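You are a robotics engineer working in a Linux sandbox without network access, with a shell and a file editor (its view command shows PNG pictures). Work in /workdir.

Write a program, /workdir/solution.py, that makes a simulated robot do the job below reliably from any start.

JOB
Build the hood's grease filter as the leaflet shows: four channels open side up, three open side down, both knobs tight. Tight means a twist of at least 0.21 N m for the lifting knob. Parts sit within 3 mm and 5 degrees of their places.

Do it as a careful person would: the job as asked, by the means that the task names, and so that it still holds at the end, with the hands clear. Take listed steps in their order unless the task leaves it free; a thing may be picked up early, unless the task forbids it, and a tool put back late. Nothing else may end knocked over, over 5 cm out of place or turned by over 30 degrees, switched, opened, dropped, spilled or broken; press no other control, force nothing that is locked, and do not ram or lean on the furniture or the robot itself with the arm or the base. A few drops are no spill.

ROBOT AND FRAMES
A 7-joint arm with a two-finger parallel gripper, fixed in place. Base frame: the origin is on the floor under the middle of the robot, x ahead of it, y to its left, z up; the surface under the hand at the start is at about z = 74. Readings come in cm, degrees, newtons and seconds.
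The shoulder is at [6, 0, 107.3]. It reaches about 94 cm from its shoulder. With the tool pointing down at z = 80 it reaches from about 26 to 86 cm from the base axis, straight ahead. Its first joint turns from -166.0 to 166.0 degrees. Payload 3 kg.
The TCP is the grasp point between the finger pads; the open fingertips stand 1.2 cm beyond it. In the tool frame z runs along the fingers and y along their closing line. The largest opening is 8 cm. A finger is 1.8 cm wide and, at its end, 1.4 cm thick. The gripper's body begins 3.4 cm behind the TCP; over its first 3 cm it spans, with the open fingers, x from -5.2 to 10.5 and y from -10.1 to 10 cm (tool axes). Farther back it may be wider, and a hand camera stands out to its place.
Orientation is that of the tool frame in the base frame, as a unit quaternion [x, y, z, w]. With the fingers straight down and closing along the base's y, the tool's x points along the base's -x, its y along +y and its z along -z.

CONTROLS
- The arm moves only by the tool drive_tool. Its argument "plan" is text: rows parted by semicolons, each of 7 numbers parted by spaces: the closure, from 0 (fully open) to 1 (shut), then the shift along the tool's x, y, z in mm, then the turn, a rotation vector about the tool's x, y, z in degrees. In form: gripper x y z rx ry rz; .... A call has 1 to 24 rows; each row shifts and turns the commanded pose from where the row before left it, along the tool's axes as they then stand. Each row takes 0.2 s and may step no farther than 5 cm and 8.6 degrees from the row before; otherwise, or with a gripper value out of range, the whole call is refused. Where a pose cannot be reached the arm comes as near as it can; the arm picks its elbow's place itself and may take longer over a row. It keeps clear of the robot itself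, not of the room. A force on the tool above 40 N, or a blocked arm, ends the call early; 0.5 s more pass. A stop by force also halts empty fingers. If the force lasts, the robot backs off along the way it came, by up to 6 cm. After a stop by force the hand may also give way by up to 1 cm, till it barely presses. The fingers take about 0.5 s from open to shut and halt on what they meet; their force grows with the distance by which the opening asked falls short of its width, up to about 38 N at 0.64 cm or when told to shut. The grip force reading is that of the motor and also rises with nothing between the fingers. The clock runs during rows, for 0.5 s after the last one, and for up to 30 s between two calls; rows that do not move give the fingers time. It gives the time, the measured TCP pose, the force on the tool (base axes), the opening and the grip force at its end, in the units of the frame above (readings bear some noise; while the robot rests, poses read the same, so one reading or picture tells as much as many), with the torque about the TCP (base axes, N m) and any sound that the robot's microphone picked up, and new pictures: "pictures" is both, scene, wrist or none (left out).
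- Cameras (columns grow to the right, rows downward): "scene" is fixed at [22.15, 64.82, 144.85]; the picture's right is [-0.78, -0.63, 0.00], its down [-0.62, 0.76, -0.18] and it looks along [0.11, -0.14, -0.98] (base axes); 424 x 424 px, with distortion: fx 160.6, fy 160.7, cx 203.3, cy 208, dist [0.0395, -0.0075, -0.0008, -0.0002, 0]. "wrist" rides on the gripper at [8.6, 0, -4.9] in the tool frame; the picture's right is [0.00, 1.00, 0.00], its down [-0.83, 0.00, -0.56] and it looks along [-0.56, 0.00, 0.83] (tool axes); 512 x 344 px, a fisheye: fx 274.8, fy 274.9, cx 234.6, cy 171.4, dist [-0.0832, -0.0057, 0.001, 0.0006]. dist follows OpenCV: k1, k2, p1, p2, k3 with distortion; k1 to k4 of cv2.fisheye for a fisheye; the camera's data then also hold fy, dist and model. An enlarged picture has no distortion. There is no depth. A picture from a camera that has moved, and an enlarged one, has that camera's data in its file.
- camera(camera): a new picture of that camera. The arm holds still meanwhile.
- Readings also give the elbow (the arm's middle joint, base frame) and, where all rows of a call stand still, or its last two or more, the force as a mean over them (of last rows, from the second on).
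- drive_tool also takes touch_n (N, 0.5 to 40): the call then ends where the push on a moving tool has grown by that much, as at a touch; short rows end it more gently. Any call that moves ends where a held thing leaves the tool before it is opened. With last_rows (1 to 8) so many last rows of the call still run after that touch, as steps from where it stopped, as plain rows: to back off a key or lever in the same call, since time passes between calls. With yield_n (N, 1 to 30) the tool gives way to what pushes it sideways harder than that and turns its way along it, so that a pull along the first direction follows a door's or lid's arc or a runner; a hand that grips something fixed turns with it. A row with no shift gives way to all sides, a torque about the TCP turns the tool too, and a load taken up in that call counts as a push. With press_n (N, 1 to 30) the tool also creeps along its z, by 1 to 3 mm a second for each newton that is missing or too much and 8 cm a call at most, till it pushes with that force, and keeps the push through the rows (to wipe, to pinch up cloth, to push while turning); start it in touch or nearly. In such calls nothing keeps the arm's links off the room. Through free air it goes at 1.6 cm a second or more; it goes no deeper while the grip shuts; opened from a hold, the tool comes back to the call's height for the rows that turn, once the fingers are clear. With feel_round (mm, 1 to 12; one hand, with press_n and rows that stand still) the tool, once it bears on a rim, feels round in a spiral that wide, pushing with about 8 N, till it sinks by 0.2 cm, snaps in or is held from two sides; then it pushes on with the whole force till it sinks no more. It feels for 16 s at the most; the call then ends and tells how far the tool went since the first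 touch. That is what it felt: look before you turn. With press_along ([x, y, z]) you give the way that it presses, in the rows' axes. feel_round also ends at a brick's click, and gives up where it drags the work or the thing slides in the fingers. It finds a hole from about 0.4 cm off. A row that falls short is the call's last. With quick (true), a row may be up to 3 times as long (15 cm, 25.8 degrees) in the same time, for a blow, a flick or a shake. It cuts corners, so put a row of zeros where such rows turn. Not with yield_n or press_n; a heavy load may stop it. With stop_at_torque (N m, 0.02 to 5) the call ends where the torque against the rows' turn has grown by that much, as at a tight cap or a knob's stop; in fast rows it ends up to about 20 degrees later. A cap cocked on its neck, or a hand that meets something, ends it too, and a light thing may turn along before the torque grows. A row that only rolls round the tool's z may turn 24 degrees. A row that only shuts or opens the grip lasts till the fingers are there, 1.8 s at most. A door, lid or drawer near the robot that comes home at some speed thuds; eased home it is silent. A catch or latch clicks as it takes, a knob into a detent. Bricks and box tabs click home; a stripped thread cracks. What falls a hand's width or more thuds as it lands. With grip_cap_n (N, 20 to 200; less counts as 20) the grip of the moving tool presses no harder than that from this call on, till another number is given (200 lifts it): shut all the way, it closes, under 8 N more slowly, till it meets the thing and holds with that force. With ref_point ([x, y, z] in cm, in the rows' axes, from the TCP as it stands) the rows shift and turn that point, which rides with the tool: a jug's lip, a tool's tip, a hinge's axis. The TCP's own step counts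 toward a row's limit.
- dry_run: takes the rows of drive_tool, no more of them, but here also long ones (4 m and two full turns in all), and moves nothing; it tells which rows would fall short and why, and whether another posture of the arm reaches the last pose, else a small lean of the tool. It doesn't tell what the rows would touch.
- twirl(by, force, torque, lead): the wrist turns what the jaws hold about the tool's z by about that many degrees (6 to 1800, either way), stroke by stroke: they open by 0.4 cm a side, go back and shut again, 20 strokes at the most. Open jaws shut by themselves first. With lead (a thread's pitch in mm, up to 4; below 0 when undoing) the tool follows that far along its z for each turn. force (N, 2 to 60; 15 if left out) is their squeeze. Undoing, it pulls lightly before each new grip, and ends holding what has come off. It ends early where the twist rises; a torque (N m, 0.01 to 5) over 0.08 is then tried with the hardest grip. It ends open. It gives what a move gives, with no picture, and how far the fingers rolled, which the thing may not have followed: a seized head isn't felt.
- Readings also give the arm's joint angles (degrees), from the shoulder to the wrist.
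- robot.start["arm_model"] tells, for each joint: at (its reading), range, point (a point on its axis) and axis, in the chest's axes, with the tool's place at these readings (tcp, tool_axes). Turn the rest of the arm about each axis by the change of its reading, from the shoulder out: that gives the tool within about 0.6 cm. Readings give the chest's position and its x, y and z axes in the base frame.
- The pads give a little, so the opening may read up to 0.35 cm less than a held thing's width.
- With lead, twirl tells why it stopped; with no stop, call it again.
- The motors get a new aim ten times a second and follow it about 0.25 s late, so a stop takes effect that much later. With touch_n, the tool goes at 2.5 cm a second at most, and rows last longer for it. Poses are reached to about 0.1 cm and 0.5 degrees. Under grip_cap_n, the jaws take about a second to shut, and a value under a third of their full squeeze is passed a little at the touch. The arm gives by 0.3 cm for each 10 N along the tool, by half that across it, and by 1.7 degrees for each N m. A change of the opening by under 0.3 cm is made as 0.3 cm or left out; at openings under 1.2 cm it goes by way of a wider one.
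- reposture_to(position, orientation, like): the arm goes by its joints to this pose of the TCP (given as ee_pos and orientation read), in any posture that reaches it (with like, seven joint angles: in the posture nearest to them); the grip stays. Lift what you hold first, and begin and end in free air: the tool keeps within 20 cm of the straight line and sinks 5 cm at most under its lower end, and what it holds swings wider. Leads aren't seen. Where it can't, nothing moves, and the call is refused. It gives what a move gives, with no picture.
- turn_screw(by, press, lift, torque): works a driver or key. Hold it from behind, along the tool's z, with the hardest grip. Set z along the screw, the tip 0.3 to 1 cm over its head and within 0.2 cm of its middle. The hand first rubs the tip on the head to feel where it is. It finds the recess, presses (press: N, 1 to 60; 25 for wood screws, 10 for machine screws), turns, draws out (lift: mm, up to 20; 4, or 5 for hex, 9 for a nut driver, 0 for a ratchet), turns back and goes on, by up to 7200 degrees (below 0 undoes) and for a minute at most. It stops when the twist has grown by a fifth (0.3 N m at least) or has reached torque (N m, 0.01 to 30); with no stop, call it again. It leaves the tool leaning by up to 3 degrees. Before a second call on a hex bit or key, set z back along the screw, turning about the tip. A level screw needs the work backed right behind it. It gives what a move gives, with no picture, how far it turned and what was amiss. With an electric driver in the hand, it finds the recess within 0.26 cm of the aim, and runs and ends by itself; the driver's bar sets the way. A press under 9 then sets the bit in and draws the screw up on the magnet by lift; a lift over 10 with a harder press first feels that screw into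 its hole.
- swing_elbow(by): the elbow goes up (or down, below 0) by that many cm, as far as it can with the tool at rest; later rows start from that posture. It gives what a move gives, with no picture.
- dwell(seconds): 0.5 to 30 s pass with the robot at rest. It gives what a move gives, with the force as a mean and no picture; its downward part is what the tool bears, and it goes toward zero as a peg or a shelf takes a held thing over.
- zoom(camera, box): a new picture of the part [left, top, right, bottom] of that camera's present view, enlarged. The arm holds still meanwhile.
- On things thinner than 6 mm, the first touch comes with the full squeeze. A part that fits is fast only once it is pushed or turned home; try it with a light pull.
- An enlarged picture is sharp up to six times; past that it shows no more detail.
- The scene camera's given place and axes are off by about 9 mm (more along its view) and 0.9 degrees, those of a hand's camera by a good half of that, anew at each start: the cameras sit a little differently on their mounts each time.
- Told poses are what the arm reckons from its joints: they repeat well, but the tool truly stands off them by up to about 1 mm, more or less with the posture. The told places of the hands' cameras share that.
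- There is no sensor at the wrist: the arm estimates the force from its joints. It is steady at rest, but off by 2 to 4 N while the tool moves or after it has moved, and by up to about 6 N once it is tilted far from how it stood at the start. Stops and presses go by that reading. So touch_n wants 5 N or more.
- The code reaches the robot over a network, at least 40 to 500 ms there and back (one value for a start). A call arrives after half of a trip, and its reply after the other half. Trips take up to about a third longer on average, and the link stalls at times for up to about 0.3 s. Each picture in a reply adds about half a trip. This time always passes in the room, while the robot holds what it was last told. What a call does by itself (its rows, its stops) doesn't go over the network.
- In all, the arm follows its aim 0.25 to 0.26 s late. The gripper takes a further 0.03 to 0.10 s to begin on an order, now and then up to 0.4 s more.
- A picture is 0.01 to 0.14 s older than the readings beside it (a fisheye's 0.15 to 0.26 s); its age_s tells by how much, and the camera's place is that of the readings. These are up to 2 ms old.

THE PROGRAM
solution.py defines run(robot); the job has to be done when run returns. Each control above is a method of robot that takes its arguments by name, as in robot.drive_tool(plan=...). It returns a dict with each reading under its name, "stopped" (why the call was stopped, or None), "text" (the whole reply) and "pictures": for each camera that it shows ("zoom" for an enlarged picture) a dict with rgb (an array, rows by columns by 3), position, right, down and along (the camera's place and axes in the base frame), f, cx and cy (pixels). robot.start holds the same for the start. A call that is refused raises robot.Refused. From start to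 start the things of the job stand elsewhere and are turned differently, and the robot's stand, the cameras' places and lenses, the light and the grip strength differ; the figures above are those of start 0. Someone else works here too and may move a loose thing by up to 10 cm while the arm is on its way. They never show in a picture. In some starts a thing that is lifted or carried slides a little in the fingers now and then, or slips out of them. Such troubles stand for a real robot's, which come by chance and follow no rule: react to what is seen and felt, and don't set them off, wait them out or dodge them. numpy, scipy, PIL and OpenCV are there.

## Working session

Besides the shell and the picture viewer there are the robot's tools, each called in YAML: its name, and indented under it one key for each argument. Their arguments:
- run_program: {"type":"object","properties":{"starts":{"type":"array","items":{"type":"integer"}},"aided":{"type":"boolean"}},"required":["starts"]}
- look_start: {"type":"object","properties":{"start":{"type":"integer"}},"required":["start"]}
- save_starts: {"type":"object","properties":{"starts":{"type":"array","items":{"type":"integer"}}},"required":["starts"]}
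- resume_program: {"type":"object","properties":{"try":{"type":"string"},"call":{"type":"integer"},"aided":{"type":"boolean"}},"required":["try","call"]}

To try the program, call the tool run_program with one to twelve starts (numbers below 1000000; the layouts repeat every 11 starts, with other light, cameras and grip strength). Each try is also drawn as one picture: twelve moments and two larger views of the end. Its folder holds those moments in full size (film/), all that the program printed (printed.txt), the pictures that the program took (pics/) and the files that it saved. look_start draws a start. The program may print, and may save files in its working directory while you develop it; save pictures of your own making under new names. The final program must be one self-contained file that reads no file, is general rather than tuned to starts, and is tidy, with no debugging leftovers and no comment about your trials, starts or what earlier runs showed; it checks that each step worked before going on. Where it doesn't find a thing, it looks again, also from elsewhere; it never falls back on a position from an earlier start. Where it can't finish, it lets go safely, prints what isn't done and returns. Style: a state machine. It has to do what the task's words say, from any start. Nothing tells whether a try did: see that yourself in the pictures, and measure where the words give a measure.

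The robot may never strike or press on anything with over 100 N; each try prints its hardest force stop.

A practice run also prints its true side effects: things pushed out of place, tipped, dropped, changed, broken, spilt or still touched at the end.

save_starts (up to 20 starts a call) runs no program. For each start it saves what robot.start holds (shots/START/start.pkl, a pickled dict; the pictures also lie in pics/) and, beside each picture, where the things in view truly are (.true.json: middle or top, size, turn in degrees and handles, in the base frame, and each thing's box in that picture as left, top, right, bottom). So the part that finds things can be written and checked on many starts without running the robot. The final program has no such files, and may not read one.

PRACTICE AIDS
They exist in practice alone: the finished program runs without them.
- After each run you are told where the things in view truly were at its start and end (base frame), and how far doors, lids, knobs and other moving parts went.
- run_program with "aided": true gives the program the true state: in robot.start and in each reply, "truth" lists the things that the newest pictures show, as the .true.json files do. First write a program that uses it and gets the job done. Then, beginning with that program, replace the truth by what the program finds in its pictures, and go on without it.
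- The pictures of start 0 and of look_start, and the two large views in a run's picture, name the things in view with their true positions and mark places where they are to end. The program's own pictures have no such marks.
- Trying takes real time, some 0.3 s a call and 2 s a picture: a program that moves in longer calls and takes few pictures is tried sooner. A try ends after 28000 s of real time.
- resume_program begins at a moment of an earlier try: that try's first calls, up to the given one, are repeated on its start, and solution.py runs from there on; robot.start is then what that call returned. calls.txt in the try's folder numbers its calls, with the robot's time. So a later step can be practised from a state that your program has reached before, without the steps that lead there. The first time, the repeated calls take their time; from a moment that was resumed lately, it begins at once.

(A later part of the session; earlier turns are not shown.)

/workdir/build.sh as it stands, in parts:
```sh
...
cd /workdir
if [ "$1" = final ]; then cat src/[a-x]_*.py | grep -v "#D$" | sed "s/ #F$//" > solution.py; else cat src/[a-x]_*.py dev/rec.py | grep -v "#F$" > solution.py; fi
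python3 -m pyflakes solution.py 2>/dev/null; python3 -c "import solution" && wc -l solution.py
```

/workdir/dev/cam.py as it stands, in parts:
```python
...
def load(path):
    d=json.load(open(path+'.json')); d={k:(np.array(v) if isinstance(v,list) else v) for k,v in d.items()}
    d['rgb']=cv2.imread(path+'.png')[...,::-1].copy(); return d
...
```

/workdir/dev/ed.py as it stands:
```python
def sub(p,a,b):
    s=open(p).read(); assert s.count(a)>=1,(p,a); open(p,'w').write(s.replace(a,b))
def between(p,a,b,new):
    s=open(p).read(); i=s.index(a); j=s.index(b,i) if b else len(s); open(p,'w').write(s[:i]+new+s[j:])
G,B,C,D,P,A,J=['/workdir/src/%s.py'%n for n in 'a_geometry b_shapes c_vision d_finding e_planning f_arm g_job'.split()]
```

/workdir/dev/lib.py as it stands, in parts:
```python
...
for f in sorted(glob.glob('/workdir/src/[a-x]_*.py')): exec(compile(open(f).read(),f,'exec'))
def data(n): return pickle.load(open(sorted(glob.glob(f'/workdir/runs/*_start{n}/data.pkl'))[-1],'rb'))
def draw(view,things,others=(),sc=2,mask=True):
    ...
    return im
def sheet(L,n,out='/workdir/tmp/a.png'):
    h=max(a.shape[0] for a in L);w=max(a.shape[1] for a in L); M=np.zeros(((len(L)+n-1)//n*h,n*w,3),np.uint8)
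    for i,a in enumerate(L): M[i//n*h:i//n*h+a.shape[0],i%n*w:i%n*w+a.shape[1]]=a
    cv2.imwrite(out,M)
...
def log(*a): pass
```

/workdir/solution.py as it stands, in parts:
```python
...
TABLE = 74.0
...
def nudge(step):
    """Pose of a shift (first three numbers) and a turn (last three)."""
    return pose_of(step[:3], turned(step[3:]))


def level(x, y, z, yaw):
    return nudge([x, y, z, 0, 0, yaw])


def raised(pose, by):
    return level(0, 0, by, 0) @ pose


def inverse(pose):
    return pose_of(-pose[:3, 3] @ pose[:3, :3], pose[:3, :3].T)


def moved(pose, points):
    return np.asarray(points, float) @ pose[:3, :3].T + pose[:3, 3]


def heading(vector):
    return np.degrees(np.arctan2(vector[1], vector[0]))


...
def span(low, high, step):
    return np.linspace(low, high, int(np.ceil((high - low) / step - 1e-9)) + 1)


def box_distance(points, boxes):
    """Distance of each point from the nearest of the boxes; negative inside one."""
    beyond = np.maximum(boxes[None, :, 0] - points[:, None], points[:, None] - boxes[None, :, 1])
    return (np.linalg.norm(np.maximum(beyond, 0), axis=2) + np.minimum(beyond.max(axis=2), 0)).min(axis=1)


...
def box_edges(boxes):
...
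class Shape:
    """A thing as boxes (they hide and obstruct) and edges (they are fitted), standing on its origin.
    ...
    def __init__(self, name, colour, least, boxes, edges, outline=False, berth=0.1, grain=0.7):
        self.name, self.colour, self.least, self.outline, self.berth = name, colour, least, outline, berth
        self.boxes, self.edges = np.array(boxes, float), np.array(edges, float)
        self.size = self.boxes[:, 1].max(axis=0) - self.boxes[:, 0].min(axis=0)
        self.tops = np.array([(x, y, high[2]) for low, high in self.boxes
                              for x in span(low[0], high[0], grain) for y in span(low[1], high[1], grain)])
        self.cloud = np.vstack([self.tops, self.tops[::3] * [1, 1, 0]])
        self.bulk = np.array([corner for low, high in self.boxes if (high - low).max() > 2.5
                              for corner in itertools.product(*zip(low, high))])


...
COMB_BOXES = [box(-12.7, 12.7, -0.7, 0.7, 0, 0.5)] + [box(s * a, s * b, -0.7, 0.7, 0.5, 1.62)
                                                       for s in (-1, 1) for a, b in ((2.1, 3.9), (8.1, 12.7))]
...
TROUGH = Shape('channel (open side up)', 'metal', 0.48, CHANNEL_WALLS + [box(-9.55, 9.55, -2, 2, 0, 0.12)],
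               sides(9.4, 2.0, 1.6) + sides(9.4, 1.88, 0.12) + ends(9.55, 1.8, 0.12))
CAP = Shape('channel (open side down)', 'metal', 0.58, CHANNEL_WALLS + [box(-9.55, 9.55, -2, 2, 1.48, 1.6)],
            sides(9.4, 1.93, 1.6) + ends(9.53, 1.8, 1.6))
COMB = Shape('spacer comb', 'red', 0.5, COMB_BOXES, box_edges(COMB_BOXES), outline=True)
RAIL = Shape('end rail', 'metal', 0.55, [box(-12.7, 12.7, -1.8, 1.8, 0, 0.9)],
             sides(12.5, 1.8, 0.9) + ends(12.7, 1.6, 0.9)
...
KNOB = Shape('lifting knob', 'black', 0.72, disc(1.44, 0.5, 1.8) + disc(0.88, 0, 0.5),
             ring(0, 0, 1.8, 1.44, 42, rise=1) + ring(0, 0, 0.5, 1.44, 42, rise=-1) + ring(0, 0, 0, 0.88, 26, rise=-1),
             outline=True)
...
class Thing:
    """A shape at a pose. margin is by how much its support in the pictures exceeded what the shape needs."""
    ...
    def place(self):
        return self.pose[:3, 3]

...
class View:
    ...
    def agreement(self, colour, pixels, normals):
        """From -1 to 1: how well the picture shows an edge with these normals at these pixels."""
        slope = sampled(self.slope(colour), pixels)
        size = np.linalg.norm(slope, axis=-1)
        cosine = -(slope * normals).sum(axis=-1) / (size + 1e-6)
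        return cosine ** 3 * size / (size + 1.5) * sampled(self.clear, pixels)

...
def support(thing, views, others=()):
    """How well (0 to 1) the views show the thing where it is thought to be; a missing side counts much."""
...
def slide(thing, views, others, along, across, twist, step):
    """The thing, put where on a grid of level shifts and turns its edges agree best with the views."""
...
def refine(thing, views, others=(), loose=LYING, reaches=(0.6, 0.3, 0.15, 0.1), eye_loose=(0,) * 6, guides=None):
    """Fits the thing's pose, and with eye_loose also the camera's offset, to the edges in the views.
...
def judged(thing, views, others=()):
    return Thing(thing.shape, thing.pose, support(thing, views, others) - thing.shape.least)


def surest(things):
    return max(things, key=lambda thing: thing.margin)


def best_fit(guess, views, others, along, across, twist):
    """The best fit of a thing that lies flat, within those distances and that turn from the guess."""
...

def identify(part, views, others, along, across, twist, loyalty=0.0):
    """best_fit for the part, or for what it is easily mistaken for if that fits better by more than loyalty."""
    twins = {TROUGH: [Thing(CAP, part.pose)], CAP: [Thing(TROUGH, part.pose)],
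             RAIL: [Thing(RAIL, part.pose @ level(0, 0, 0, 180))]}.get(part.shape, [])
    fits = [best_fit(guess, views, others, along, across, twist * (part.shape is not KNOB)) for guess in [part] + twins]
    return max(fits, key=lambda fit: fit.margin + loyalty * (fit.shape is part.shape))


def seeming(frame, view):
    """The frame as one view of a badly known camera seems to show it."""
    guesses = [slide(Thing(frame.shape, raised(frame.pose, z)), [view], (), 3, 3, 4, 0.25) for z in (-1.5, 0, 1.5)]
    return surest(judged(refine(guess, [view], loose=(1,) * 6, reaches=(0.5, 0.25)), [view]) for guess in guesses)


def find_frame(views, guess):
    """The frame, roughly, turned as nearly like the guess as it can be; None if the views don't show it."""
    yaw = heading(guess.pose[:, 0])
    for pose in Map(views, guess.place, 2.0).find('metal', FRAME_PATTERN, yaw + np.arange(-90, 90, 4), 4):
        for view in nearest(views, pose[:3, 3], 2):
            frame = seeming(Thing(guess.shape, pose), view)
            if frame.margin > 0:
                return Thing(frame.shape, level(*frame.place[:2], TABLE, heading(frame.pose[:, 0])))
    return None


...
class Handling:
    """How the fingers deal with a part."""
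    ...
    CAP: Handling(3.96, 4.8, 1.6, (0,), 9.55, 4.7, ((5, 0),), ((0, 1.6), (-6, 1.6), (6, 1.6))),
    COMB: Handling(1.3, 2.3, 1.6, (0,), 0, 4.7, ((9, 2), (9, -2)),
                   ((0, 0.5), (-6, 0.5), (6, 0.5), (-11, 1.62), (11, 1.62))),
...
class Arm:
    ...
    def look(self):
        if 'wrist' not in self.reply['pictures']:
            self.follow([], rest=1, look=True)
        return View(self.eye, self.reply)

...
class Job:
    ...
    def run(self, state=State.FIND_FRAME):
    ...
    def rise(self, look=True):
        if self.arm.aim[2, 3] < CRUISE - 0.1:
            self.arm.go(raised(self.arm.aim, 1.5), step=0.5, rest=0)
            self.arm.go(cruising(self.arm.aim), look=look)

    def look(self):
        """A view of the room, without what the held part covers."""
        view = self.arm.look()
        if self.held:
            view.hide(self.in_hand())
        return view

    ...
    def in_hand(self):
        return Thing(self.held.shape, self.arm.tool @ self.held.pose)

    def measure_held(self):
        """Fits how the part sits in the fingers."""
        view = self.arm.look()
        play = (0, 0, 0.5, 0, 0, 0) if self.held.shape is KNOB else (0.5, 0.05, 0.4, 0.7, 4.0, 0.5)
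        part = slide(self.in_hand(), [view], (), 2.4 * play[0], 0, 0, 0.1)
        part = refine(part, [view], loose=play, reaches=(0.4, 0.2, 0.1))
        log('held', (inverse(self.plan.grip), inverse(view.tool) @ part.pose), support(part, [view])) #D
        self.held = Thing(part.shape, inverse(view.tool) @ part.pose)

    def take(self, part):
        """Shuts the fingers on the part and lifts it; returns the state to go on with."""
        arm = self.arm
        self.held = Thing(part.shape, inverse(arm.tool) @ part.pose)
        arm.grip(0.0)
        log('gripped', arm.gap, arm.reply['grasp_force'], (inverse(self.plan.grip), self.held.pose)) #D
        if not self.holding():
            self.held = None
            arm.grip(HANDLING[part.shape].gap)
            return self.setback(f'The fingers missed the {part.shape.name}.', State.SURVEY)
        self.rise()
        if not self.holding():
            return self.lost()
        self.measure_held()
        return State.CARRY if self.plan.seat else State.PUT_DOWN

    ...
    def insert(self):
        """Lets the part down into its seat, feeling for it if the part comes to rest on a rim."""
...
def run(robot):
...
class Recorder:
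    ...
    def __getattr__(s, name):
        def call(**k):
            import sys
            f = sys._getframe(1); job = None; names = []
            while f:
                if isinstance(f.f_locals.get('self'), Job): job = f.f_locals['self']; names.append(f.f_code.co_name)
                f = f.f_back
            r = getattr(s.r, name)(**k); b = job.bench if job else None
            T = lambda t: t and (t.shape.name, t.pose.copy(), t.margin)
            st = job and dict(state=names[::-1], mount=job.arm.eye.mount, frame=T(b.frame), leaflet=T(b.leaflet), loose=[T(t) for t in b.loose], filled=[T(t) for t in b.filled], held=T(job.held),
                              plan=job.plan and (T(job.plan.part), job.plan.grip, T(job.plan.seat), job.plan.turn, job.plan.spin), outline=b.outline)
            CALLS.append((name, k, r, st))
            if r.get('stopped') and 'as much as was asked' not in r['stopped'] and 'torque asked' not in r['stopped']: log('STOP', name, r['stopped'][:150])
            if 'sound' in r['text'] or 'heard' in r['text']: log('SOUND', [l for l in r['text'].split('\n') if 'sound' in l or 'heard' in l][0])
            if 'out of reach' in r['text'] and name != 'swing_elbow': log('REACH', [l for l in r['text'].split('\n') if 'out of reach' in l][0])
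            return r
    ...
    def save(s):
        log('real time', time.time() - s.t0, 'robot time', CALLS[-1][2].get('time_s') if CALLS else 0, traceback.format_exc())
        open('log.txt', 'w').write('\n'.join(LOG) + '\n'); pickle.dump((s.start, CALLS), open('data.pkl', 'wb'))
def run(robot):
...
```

```bash
cd /workdir; cat > dev/replay.py <<'E'
# python3 dev/replay.py RUNDIR : re-runs that try's solution.py on its recorded replies, to rebuild data.pkl with states
import sys,os,pickle
d=os.path.abspath(sys.argv[1]); os.chdir(d); start,calls=pickle.load(open('data.pkl','rb'))
src=open('solution.py').read().replace("type(f.f_locals.get('self')).__name__ == 'Job'","isinstance(f.f_locals.get('self'), Job)").replace("open('log.txt', 'w')","open('log2.txt', 'w')").replace("open('data.pkl', 'wb')","open('data2.pkl', 'wb')")
class Fake:
    class Refused(Exception): pass
    def __init__(s): s.start=start; s.n=0
    def __getattr__(s,name):
        def call(**k):
            c=calls[s.n]; s.n+=1; assert c[0]==name and len(c[1].get('plan','').split(';'))==len(k.get('plan','').split(';')),(s.n,name); return c[2]
        return call
open('/workdir/tmp/m_%s.py'%os.path.basename(d),'w').write(src); sys.path.insert(0,'/workdir/tmp'); f=Fake()
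__import__('m_'+os.path.basename(d)).run(f); print(d,f.n,len(calls))
if f.n==len(calls): os.rename('data2.pkl','data.pkl')
E
(for s in 0 1 2 4 5 6 7 8 9 10; do echo runs/023_start$s; done | OMP_NUM_THREADS=1 xargs -P2 -n1 python3 dev/replay.py > tmp/replay.log 2>&1 &)
cat > tmp/e.py <<'E'
exec(open('/workdir/dev/ed.py').read())
sub(D,"np.arange(-90, 90, 4), 4):","np.arange(-90, 90, 4), 20):")
sub(B,'''RAIL = Shape(''','''TOPPLED_BOXES = [np.sort(corners[:, [0, 2, 1]] + [0, -0.25, 0.7], axis=0) for corners in COMB_BOXES]
TOPPLED = Shape('spacer comb (on its side)', 'red', 0.55, TOPPLED_BOXES, box_edges(TOPPLED_BOXES), outline=True)
RAIL = Shape(''')
between(D,'def identify(','def seeming(','''def lookalikes(part):
    """The part, and what it is easily mistaken for."""
    others = {TROUGH: [(CAP, 0)], CAP: [(TROUGH, 0)], RAIL: [(RAIL, 180)],
              COMB: [(TOPPLED, 0), (TOPPLED, 180)], TOPPLED: [(COMB, 0), (TOPPLED, 180)]}.get(part.shape, [])
    return [part] + [Thing(shape, part.pose @ level(0, 0, 0, turn)) for shape, turn in others]


def identify(part, views, others, along, across, twist, loyalty=0.0):
    """best_fit for the part, or for one of its lookalikes if that fits better by more than loyalty."""
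    fits = [best_fit(guess, views, others, along, across, twist * (part.shape is not KNOB)) for guess in lookalikes(part)]
    return max(fits, key=lambda fit: fit.margin + loyalty * (fit.shape is part.shape))


def in_fingers(part, view):
    """The held part as the view shows it. That it has sunk or tipped in the fingers has to show clearly."""
    if part.shape is KNOB:
        return refine(part, [view], loose=(0, 0, 0.5, 0, 0, 0), reaches=(0.4, 0.2, 0.1))
    firm, shifted = (refine(slide(Thing(part.shape, raised(part.pose, z)), [view], (), 1.2, 0, 0, 0.1), [view],
                            loose=(0.5, 0.05, sink, 0.2, tip, 0.4), reaches=(0.4, 0.2, 0.1))
                     for z, sink, tip in ((0, 0.1, 0.05), (-0.2, 0.5, 4.0)))
    return shifted if support(shifted, [view]) > support(firm, [view]) + 0.15 else firm


''')
between(J,'    def measure_held(','    def take(','''    def measure_held(self):
        view = self.arm.look()
        part = in_fingers(self.in_hand(), view)
        log('held', (inverse(self.plan.grip), inverse(view.tool) @ part.pose), support(part, [view])) #D
        self.held = Thing(part.shape, inverse(view.tool) @ part.pose)

''')
sub(P,'COMB: Handling(1.3, 2.3, 1.6,','COMB: Handling(1.3, 2.3, 1.4,')
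sub(J,'raised(self.arm.aim, 1.5), step=0.5, rest=0','raised(self.arm.aim, 1.5), step=0.25, rest=0')
open(D,'a').write('''

# ---------------------------------------------------------------- finding a part that has fallen, however it lies

def distance_to(points, things):
    """Distance of each point from the nearest of the things, or from the table."""
    return np.min([points[:, 2] - TABLE] + [box_distance(moved(inverse(thing.pose), points), thing.shape.boxes)
                                            for thing in things], axis=0)


def bar_poses(guess, views, others, count):
    """The likeliest poses of a long part near a level guess, judged by its long edges alone."""
    stations, steps = span(-7, 7, 2), np.array([0.15, 0.3])
    cells = np.stack(np.meshgrid(np.arange(-120, 120), np.arange(-15, 45), indexing='ij'), axis=-1) * steps
    shown = []
    for x in stations:
        points = moved(guess.pose, np.c_[np.full(cells[..., 0].size, x), cells.reshape(-1, 2)])
        agreements = []
        for view in views:
            pixels = view.pixels(points)
            along = view.pixels(points + 0.01 * guess.pose[:3, 0]) - pixels
            normals = along[:, ::-1] * [1, -1] / np.linalg.norm(along, axis=1, keepdims=True)
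            agreements.append(view.agreement(guess.shape.colour, pixels, normals))
        free = distance_to(points, others) > 0.4
        shown.append({side: (free * np.maximum(side * np.array(agreements), 0).sum(axis=0))
                      .reshape(cells.shape[:2]).astype(np.float32) for side in (-1, 1)})
    found, (rows, columns) = [], np.indices((120, 24))
    for roll in range(-60, 61, 12):
        edges = [(np.sign(y), np.round(moved(nudge([0, 0, 0, roll, 0, 0]), [0, y, z])[1:] / steps).astype(int))
                 for y, z in guess.shape.lines]
        planes = [cv2.dilate(sum(np.roll(plane[side], -shift, (0, 1)) for side, shift in edges), np.ones((2, 2)))
                  for plane in shown]
        for slopes in itertools.product(span(-0.7, 0.7, 0.025), span(-0.4, 0.4, 0.05)):
            starts = np.round(np.outer(stations, slopes) / steps).astype(int) + [60, 15]
            score = sum(plane[i:i + 120, j:j + 24] for plane, (i, j) in zip(planes, starts))
            found.append((score.max(), *cells[60:, 15:][np.unravel_index(score.argmax(), score.shape)], *slopes, roll))
    poses = []
    for _, y, z, sideways, upward, roll in sorted(found, reverse=True):
        pose = (guess.pose @ level(0, y, z, heading([1, sideways]))
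                @ nudge([0, 0, 0, 0, -heading([np.hypot(1, sideways), upward]), 0]) @ nudge([0, 0, 0, roll, 0, 0]))
        corners = [(x, y, z) for x in (-7, 7) for y, z in guess.shape.lines]
        if all(np.abs(moved(pose, corners) - moved(other, corners)).max() > 0.9 for other in poses):
            poses.append(pose)
        if len(poses) == count:
            break
    return poses


def find_stray(last, views, others):
    """A part that has come down somewhere near its last known pose, or None."""
    guess = Thing(last.shape, level(*last.place[:2], TABLE, heading(last.pose[:, 0])))
    if last.shape is KNOB:
        guesses = [slide(Thing(KNOB, level(x, y, z, 0) @ guess.pose), views, others, 4, 4, 0, 0.25)
                   for x in (-4, 4) for y in (-4, 4) for z in span(0, 5.6, 0.7)]
    else:
        guesses = [slide(bar, views, others, 8, 0, 0, 0.15) for pose in bar_poses(guess, views, others, 8)
                   for bar in lookalikes(Thing(last.shape, pose))]
    fits = [refine(guess, views, others, (1, 1, 1, 20, 20, 5), (0.5, 0.3, 0.15)) for guess in guesses]
    fits = [judged(slide(fit, views, others, 1.5 * (last.shape is not KNOB), 0, 0, 0.05), views, others) for fit in fits]
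    fits = [fit for fit in fits if np.median(distance_to(moved(fit.pose, fit.shape.crest), others)) > 0.45]
    log('stray', *[f'{f.shape.name[-5:]}{f.margin:.2f}' for f in sorted(fits, key=lambda f: -f.margin)[:5]]) #D
    return surest(fits) if any(fit.margin > -0.1 for fit in fits) else None
''')
sub(B,'''        self.cloud = np.vstack''','''        self.crest = self.tops[self.tops[:, 2] > self.size[2] - 0.01]
        lengthwise = self.edges[np.abs(self.edges[:, 3]) > 0.999]
        self.lines = [line for line in np.unique(lengthwise[:, 1:3], axis=0)
                      if (lengthwise[:, 1:3] == line).all(axis=1).sum() > 40]
        self.cloud = np.vstack''')
E
python3 tmp/e.py; python3 - <<'E'
exec(open('/workdir/dev/lib.py').read())
for s in (TROUGH,CAP,COMB,TOPPLED,RAIL): print(s.name,np.array(s.lines).tolist())
E
sleep 420; cat tmp/replay.log | tail -20
```

```text
channel (open side up) [[-2.0, 1.6], [-1.88, 0.12], [1.88, 0.12], [2.0, 1.6]]
channel (open side down) [[-1.93, 1.6], [1.93, 1.6]]
spacer comb [[-0.7, 0.0], [-0.7, 0.5], [-0.7, 1.62], [0.7, 0.0], [0.7, 0.5], [0.7, 1.62]]
spacer comb (on its side) [[-0.25, 0.0], [-0.25, 1.4], [0.25, 0.0], [0.25, 1.4], [1.37, 0.0], [1.37, 1.4]]
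end rail [[-1.8, 0.9], [1.8, 0.9]]
/workdir/runs/023_start0 159 159
/workdir/runs/023_start1 219 219
/workdir/runs/023_start2 228 228
/workdir/runs/023_start4 129 129
/workdir/runs/023_start6 191 191
/workdir/runs/023_start7 232 232
/workdir/runs/023_start5 241 241
/workdir/runs/023_start8 250 250
/workdir/runs/023_start9 278 278
/workdir/runs/023_start10 373 373
```

```bash
cd /workdir && wc -l src/*.py dev/*.py && cat src/a_geometry.py src/b_shapes.py
```

```text
    87 src/a_geometry.py
   135 src/b_shapes.py
   194 src/c_vision.py
   229 src/d_finding.py
   313 src/e_planning.py
   114 src/f_arm.py
   384 src/g_job.py
    54 dev/base.py
    20 dev/cam.py
    50 dev/drops.py
     5 dev/ed.py
    46 dev/ex1.py
    48 dev/ex2.py
    45 dev/ex3.py
    36 dev/ex4.py
    28 dev/ex5.py
    17 dev/ex5b.py
    24 dev/ex6.py
    81 dev/geo.py
    34 dev/lib.py
    30 dev/mk.py
    32 dev/rec.py
    14 dev/replay.py
    20 dev/t1.py
    17 dev/t10.py
    20 dev/t11.py
    18 dev/t2.py
    26 dev/t3.py
    11 dev/t4.py
    11 dev/t5.py
    34 dev/t6.py
    19 dev/t7.py
     8 dev/t8.py
    15 dev/t9.py
  2219 total
"""Builds the hood's grease filter in the leaflet's order.

Four channels open side up, two spacer combs, three channels open side down, two end rails, two knobs.
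Everything is found with the hand camera, by fitting edge models of the parts to its pictures.
Lengths are in cm; a pose is a 4 x 4 matrix in the base frame.
"""
import enum
import itertools
from dataclasses import dataclass

import cv2
import numpy as np
from scipy.spatial.transform import Rotation

TABLE = 74.0
UP = np.array([0.0, 0.0, 1.0])


# ---------------------------------------------------------------- poses

def pose_of(position=(0, 0, 0), rotation=np.eye(3)):
    pose = np.eye(4)
    pose[:3, :3], pose[:3, 3] = rotation, position
    return pose


def turned(degrees):
    """Rotation matrix of a rotation vector given in degrees."""
    return cv2.Rodrigues(np.radians(np.asarray(degrees, float)))[0]


def turn_of(rotation):
    return Rotation.from_matrix(rotation[:3, :3]).as_rotvec(degrees=True)


def nudge(step):
    """Pose of a shift (first three numbers) and a turn (last three)."""
    return pose_of(step[:3], turned(step[3:]))


def level(x, y, z, yaw):
    return nudge([x, y, z, 0, 0, yaw])


def raised(pose, by):
    return level(0, 0, by, 0) @ pose


def inverse(pose):
    return pose_of(-pose[:3, 3] @ pose[:3, :3], pose[:3, :3].T)


def moved(pose, points):
    return np.asarray(points, float) @ pose[:3, :3].T + pose[:3, 3]


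def heading(vector):
    return np.degrees(np.arctan2(vector[1], vector[0]))


def direction(degrees):
    return np.array([np.cos(np.radians(degrees)), np.sin(np.radians(degrees)), 0.0])


def wrapped(degrees, span=360):
    return (degrees + span / 2) % span - span / 2


def span(low, high, step):
    return np.linspace(low, high, int(np.ceil((high - low) / step - 1e-9)) + 1)


def box_distance(points, boxes):
    """Distance of each point from the nearest of the boxes; negative inside one."""
    beyond = np.maximum(boxes[None, :, 0] - points[:, None], points[:, None] - boxes[None, :, 1])
    return (np.linalg.norm(np.maximum(beyond, 0), axis=2) + np.minimum(beyond.max(axis=2), 0)).min(axis=1)


def blocked(eye, points, boxes, beyond=False):
    """Whether the sight line to each point (or on through it) passes through one of the boxes."""
    rays = points - eye
    rays[np.abs(rays) < 1e-9] = 1e-9
    first = (boxes[:, 0, None] + 0.01 - eye) / rays
    second = (boxes[:, 1, None] - 0.01 - eye) / rays
    enter, leave = np.minimum(first, second).max(axis=2), np.maximum(first, second).min(axis=2)
    return ((leave > np.maximum(enter, 0)) & (beyond | (enter < 0.998))).any(axis=0)


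# ---------------------------------------------------------------- what the things look like

def box(x0, x1, y0, y1, z0, z1):
    return np.sort([[x0, y0, z0], [x1, y1, z1]], axis=0)


def disc(size, z0, z1):
    """Boxes that fill a disc of that radius."""
    return [box(-x, x, -y, y, z0, z1) for x, y, _ in (size * direction(a) for a in range(10, 90, 10))]


def line(start, end, outward, spacing=0.4):
    """Samples along an edge: rows of point, tangent and the direction away from the face that it bounds."""
    start, end = np.array(start, float), np.array(end, float)
    length = np.linalg.norm(end - start)
    count = max(1, round(length / spacing))
    return [[*(start + (end - start) * (i + 0.5) / count), *((end - start) / length), *outward] for i in range(count)]


def sides(x, y, z, spacing=0.4):
    return [row for s in (-1, 1) for row in line((-x, s * y, z), (x, s * y, z), (0, s, 0), spacing)]


def ends(x, y, z, spacing=0.15):
    return [row for s in (-1, 1) for row in line((s * x, -y, z), (s * x, y, z), (s, 0, 0), spacing)]


def ring(x, y, z, radius, count, facing=1, rise=0):
    return [[*([x, y, z] + radius * direction(a)), *direction(a + 90), *(facing * direction(a) + rise * UP)]
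            for a in np.arange(count) * 360 / count]


def shifted(rows, x, y):
    return list(np.array(rows) + [x, y, 0, 0, 0, 0, 0, 0, 0])


def box_edges(boxes):
    rows = []
    for (low, high), axis, first, second in itertools.product(boxes, range(3), (0, 1), (0, 1)):
        start, outward = low.copy(), np.zeros(3)
        for other, far in (((axis + 1) % 3, first), ((axis + 2) % 3, second)):
            start[other], outward[other] = (high if far else low)[other], 0.7 if far else -0.7
        end = start.copy()
        end[axis] = high[axis]
        rows += line(start, end, outward, 0.1 if axis else 0.3)
    return rows


class Shape:
    """A thing as boxes (they hide and obstruct) and edges (they are fitted), standing on its origin.

    least is the support in the pictures from which it counts as seen. With outline, only the edges of its
    silhouette show. berth is the room that the arm leaves it.
    """

    def __init__(self, name, colour, least, boxes, edges, outline=False, berth=0.1, grain=0.7):
        self.name, self.colour, self.least, self.outline, self.berth = name, colour, least, outline, berth
        self.boxes, self.edges = np.array(boxes, float), np.array(edges, float)
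        self.size = self.boxes[:, 1].max(axis=0) - self.boxes[:, 0].min(axis=0)
        self.tops = np.array([(x, y, high[2]) for low, high in self.boxes
                              for x in span(low[0], high[0], grain) for y in span(low[1], high[1], grain)])
        self.crest = self.tops[self.tops[:, 2] > self.size[2] - 0.01]
        lengthwise = self.edges[np.abs(self.edges[:, 3]) > 0.999]
        self.lines = [line for line in np.unique(lengthwise[:, 1:3], axis=0)
                      if (lengthwise[:, 1:3] == line).all(axis=1).sum() > 40]
        self.cloud = np.vstack([self.tops, self.tops[::3] * [1, 1, 0]])
        self.bulk = np.array([corner for low, high in self.boxes if (high - low).max() > 2.5
                              for corner in itertools.product(*zip(low, high))])


def frame_shape():
    boxes, edges = [], sides(12.7, 11.87, 4.1) + ends(13.1, 8.2, 4.1, 0.4)
    for s in (-1, 1):
        boxes += [box(-13.1, 13.1, s * 9.75, s * 11.87, 0, 4.1), box(-12.8, 12.8, s * 7.2, s * 9.7, 0, 0.3),
                  box(s * 12.8, s * 13.1, -11.9, 11.9, 0, 4.1), box(-0.3, 0.3, s * 10.5, s * 11.1, 4.1, 6.5)]
        edges += line((-12.6, s * 9.83, 4.1), (12.6, s * 9.83, 4.1), (0, -s, 0))
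        edges += line((-12.6, s * 7.2, 0.3), (12.6, s * 7.2, 0.3), (0, -s, 0))
        edges += line((s * 12.84, -8.2, 4.1), (s * 12.84, 8.2, 4.1), (-s, 0, 0))
        for t in (-1, 1):
            boxes += [box(t * 12.8, t * 13.1, s * 8.3, s * 11.9, 4.1, 4.7),
                      box(t * 9.7, t * 10.3, s * 10.5, s * 11.1, 4.1, 4.8)]
            edges += line((t * 13.1, s * 8.4, 4.7), (t * 13.1, s * 11.8, 4.7), (t, 0, 0))
        for x in (-6, 0, 6):
            boxes.append(box(x - 0.7, x + 0.7, s * 7.8, s * 9.55, 0.3, 1.12))
            edges += shifted(ends(0.705, 0.8, 1.12, 0.25) + sides(0.65, 0.865, 1.12, 0.25), x, s * 8.665)
    return Shape('frame', 'metal', 0.6, boxes, edges, berth=0.25)


def leaflet_shape():
    boxes = [box(-21, 21, 13.4 * k / 14, 20.5 - 7 * k / 14, 0, 26.5 * k / 14) for k in range(1, 15)]
    edges = line((-21, 0, 0.1), (21, 0, 0.1), (0, -1, 0), 0.8)
    for s in (-1, 1):
        edges += line((s * 21, 0, 0.1), (s * 21, 13.4, 26.5), (s, 0, 0), 0.8)
    return Shape('leaflet', 'paper', 0.4, boxes, edges, berth=2.0, grain=3.0)


CHANNEL_WALLS = [box(-9.55, 9.55, s * 1.88, s * 2.0, 0, 1.6) for s in (-1, 1)]
COMB_BOXES = [box(-12.7, 12.7, -0.7, 0.7, 0, 0.5)] + [box(s * a, s * b, -0.7, 0.7, 0.5, 1.62)
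                                                       for s in (-1, 1) for a, b in ((2.1, 3.9), (8.1, 12.7))]
FRAME = frame_shape()
LEAFLET = leaflet_shape()
TROUGH = Shape('channel (open side up)', 'metal', 0.48, CHANNEL_WALLS + [box(-9.55, 9.55, -2, 2, 0, 0.12)],
               sides(9.4, 2.0, 1.6) + sides(9.4, 1.88, 0.12) + ends(9.55, 1.8, 0.12))
CAP = Shape('channel (open side down)', 'metal', 0.58, CHANNEL_WALLS + [box(-9.55, 9.55, -2, 2, 1.48, 1.6)],
            sides(9.4, 1.93, 1.6) + ends(9.53, 1.8, 1.6))
COMB = Shape('spacer comb', 'red', 0.5, COMB_BOXES, box_edges(COMB_BOXES), outline=True)
TOPPLED_BOXES = [np.sort(corners[:, [0, 2, 1]] + [0, -0.25, 0.7], axis=0) for corners in COMB_BOXES]
TOPPLED = Shape('spacer comb (on its side)', 'red', 0.55, TOPPLED_BOXES, box_edges(TOPPLED_BOXES), outline=True)
RAIL = Shape('end rail', 'metal', 0.55, [box(-12.7, 12.7, -1.8, 1.8, 0, 0.9)],
             sides(12.5, 1.8, 0.9) + ends(12.7, 1.6, 0.9)
             + [row for x in (-10, 0, 10) for row in ring(x, 0.7, 0.9, 0.37, 12, -1)])
KNOB = Shape('lifting knob', 'black', 0.72, disc(1.44, 0.5, 1.8) + disc(0.88, 0, 0.5),
             ring(0, 0, 1.8, 1.44, 42, rise=1) + ring(0, 0, 0.5, 1.44, 42, rise=-1) + ring(0, 0, 0, 0.88, 26, rise=-1),
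             outline=True)


def assembled(seats):
    """The frame with the parts in those seats, as one shape. Of their edges only the rails' are fixed enough to fit."""
    boxes = [np.sort(moved(seat.pose, corners), axis=0) for seat in seats for corners in seat.shape.boxes]
    edges = [np.r_[moved(seat.pose, row[:3]), (row[3:].reshape(2, 3) @ seat.pose[:3, :3].T).ravel()]
             for seat in seats if seat.shape is RAIL for row in RAIL.edges]
    return Shape('frame', 'metal', 0.5, [*FRAME.boxes, *boxes], [*FRAME.edges, *edges], berth=FRAME.berth)


@dataclass(eq=False)
class Thing:
    """A shape at a pose. margin is by how much its support in the pictures exceeded what the shape needs."""
    shape: Shape
    pose: np.ndarray
    margin: float = 0.0

    @property
    def place(self):
        return self.pose[:3, 3]
```

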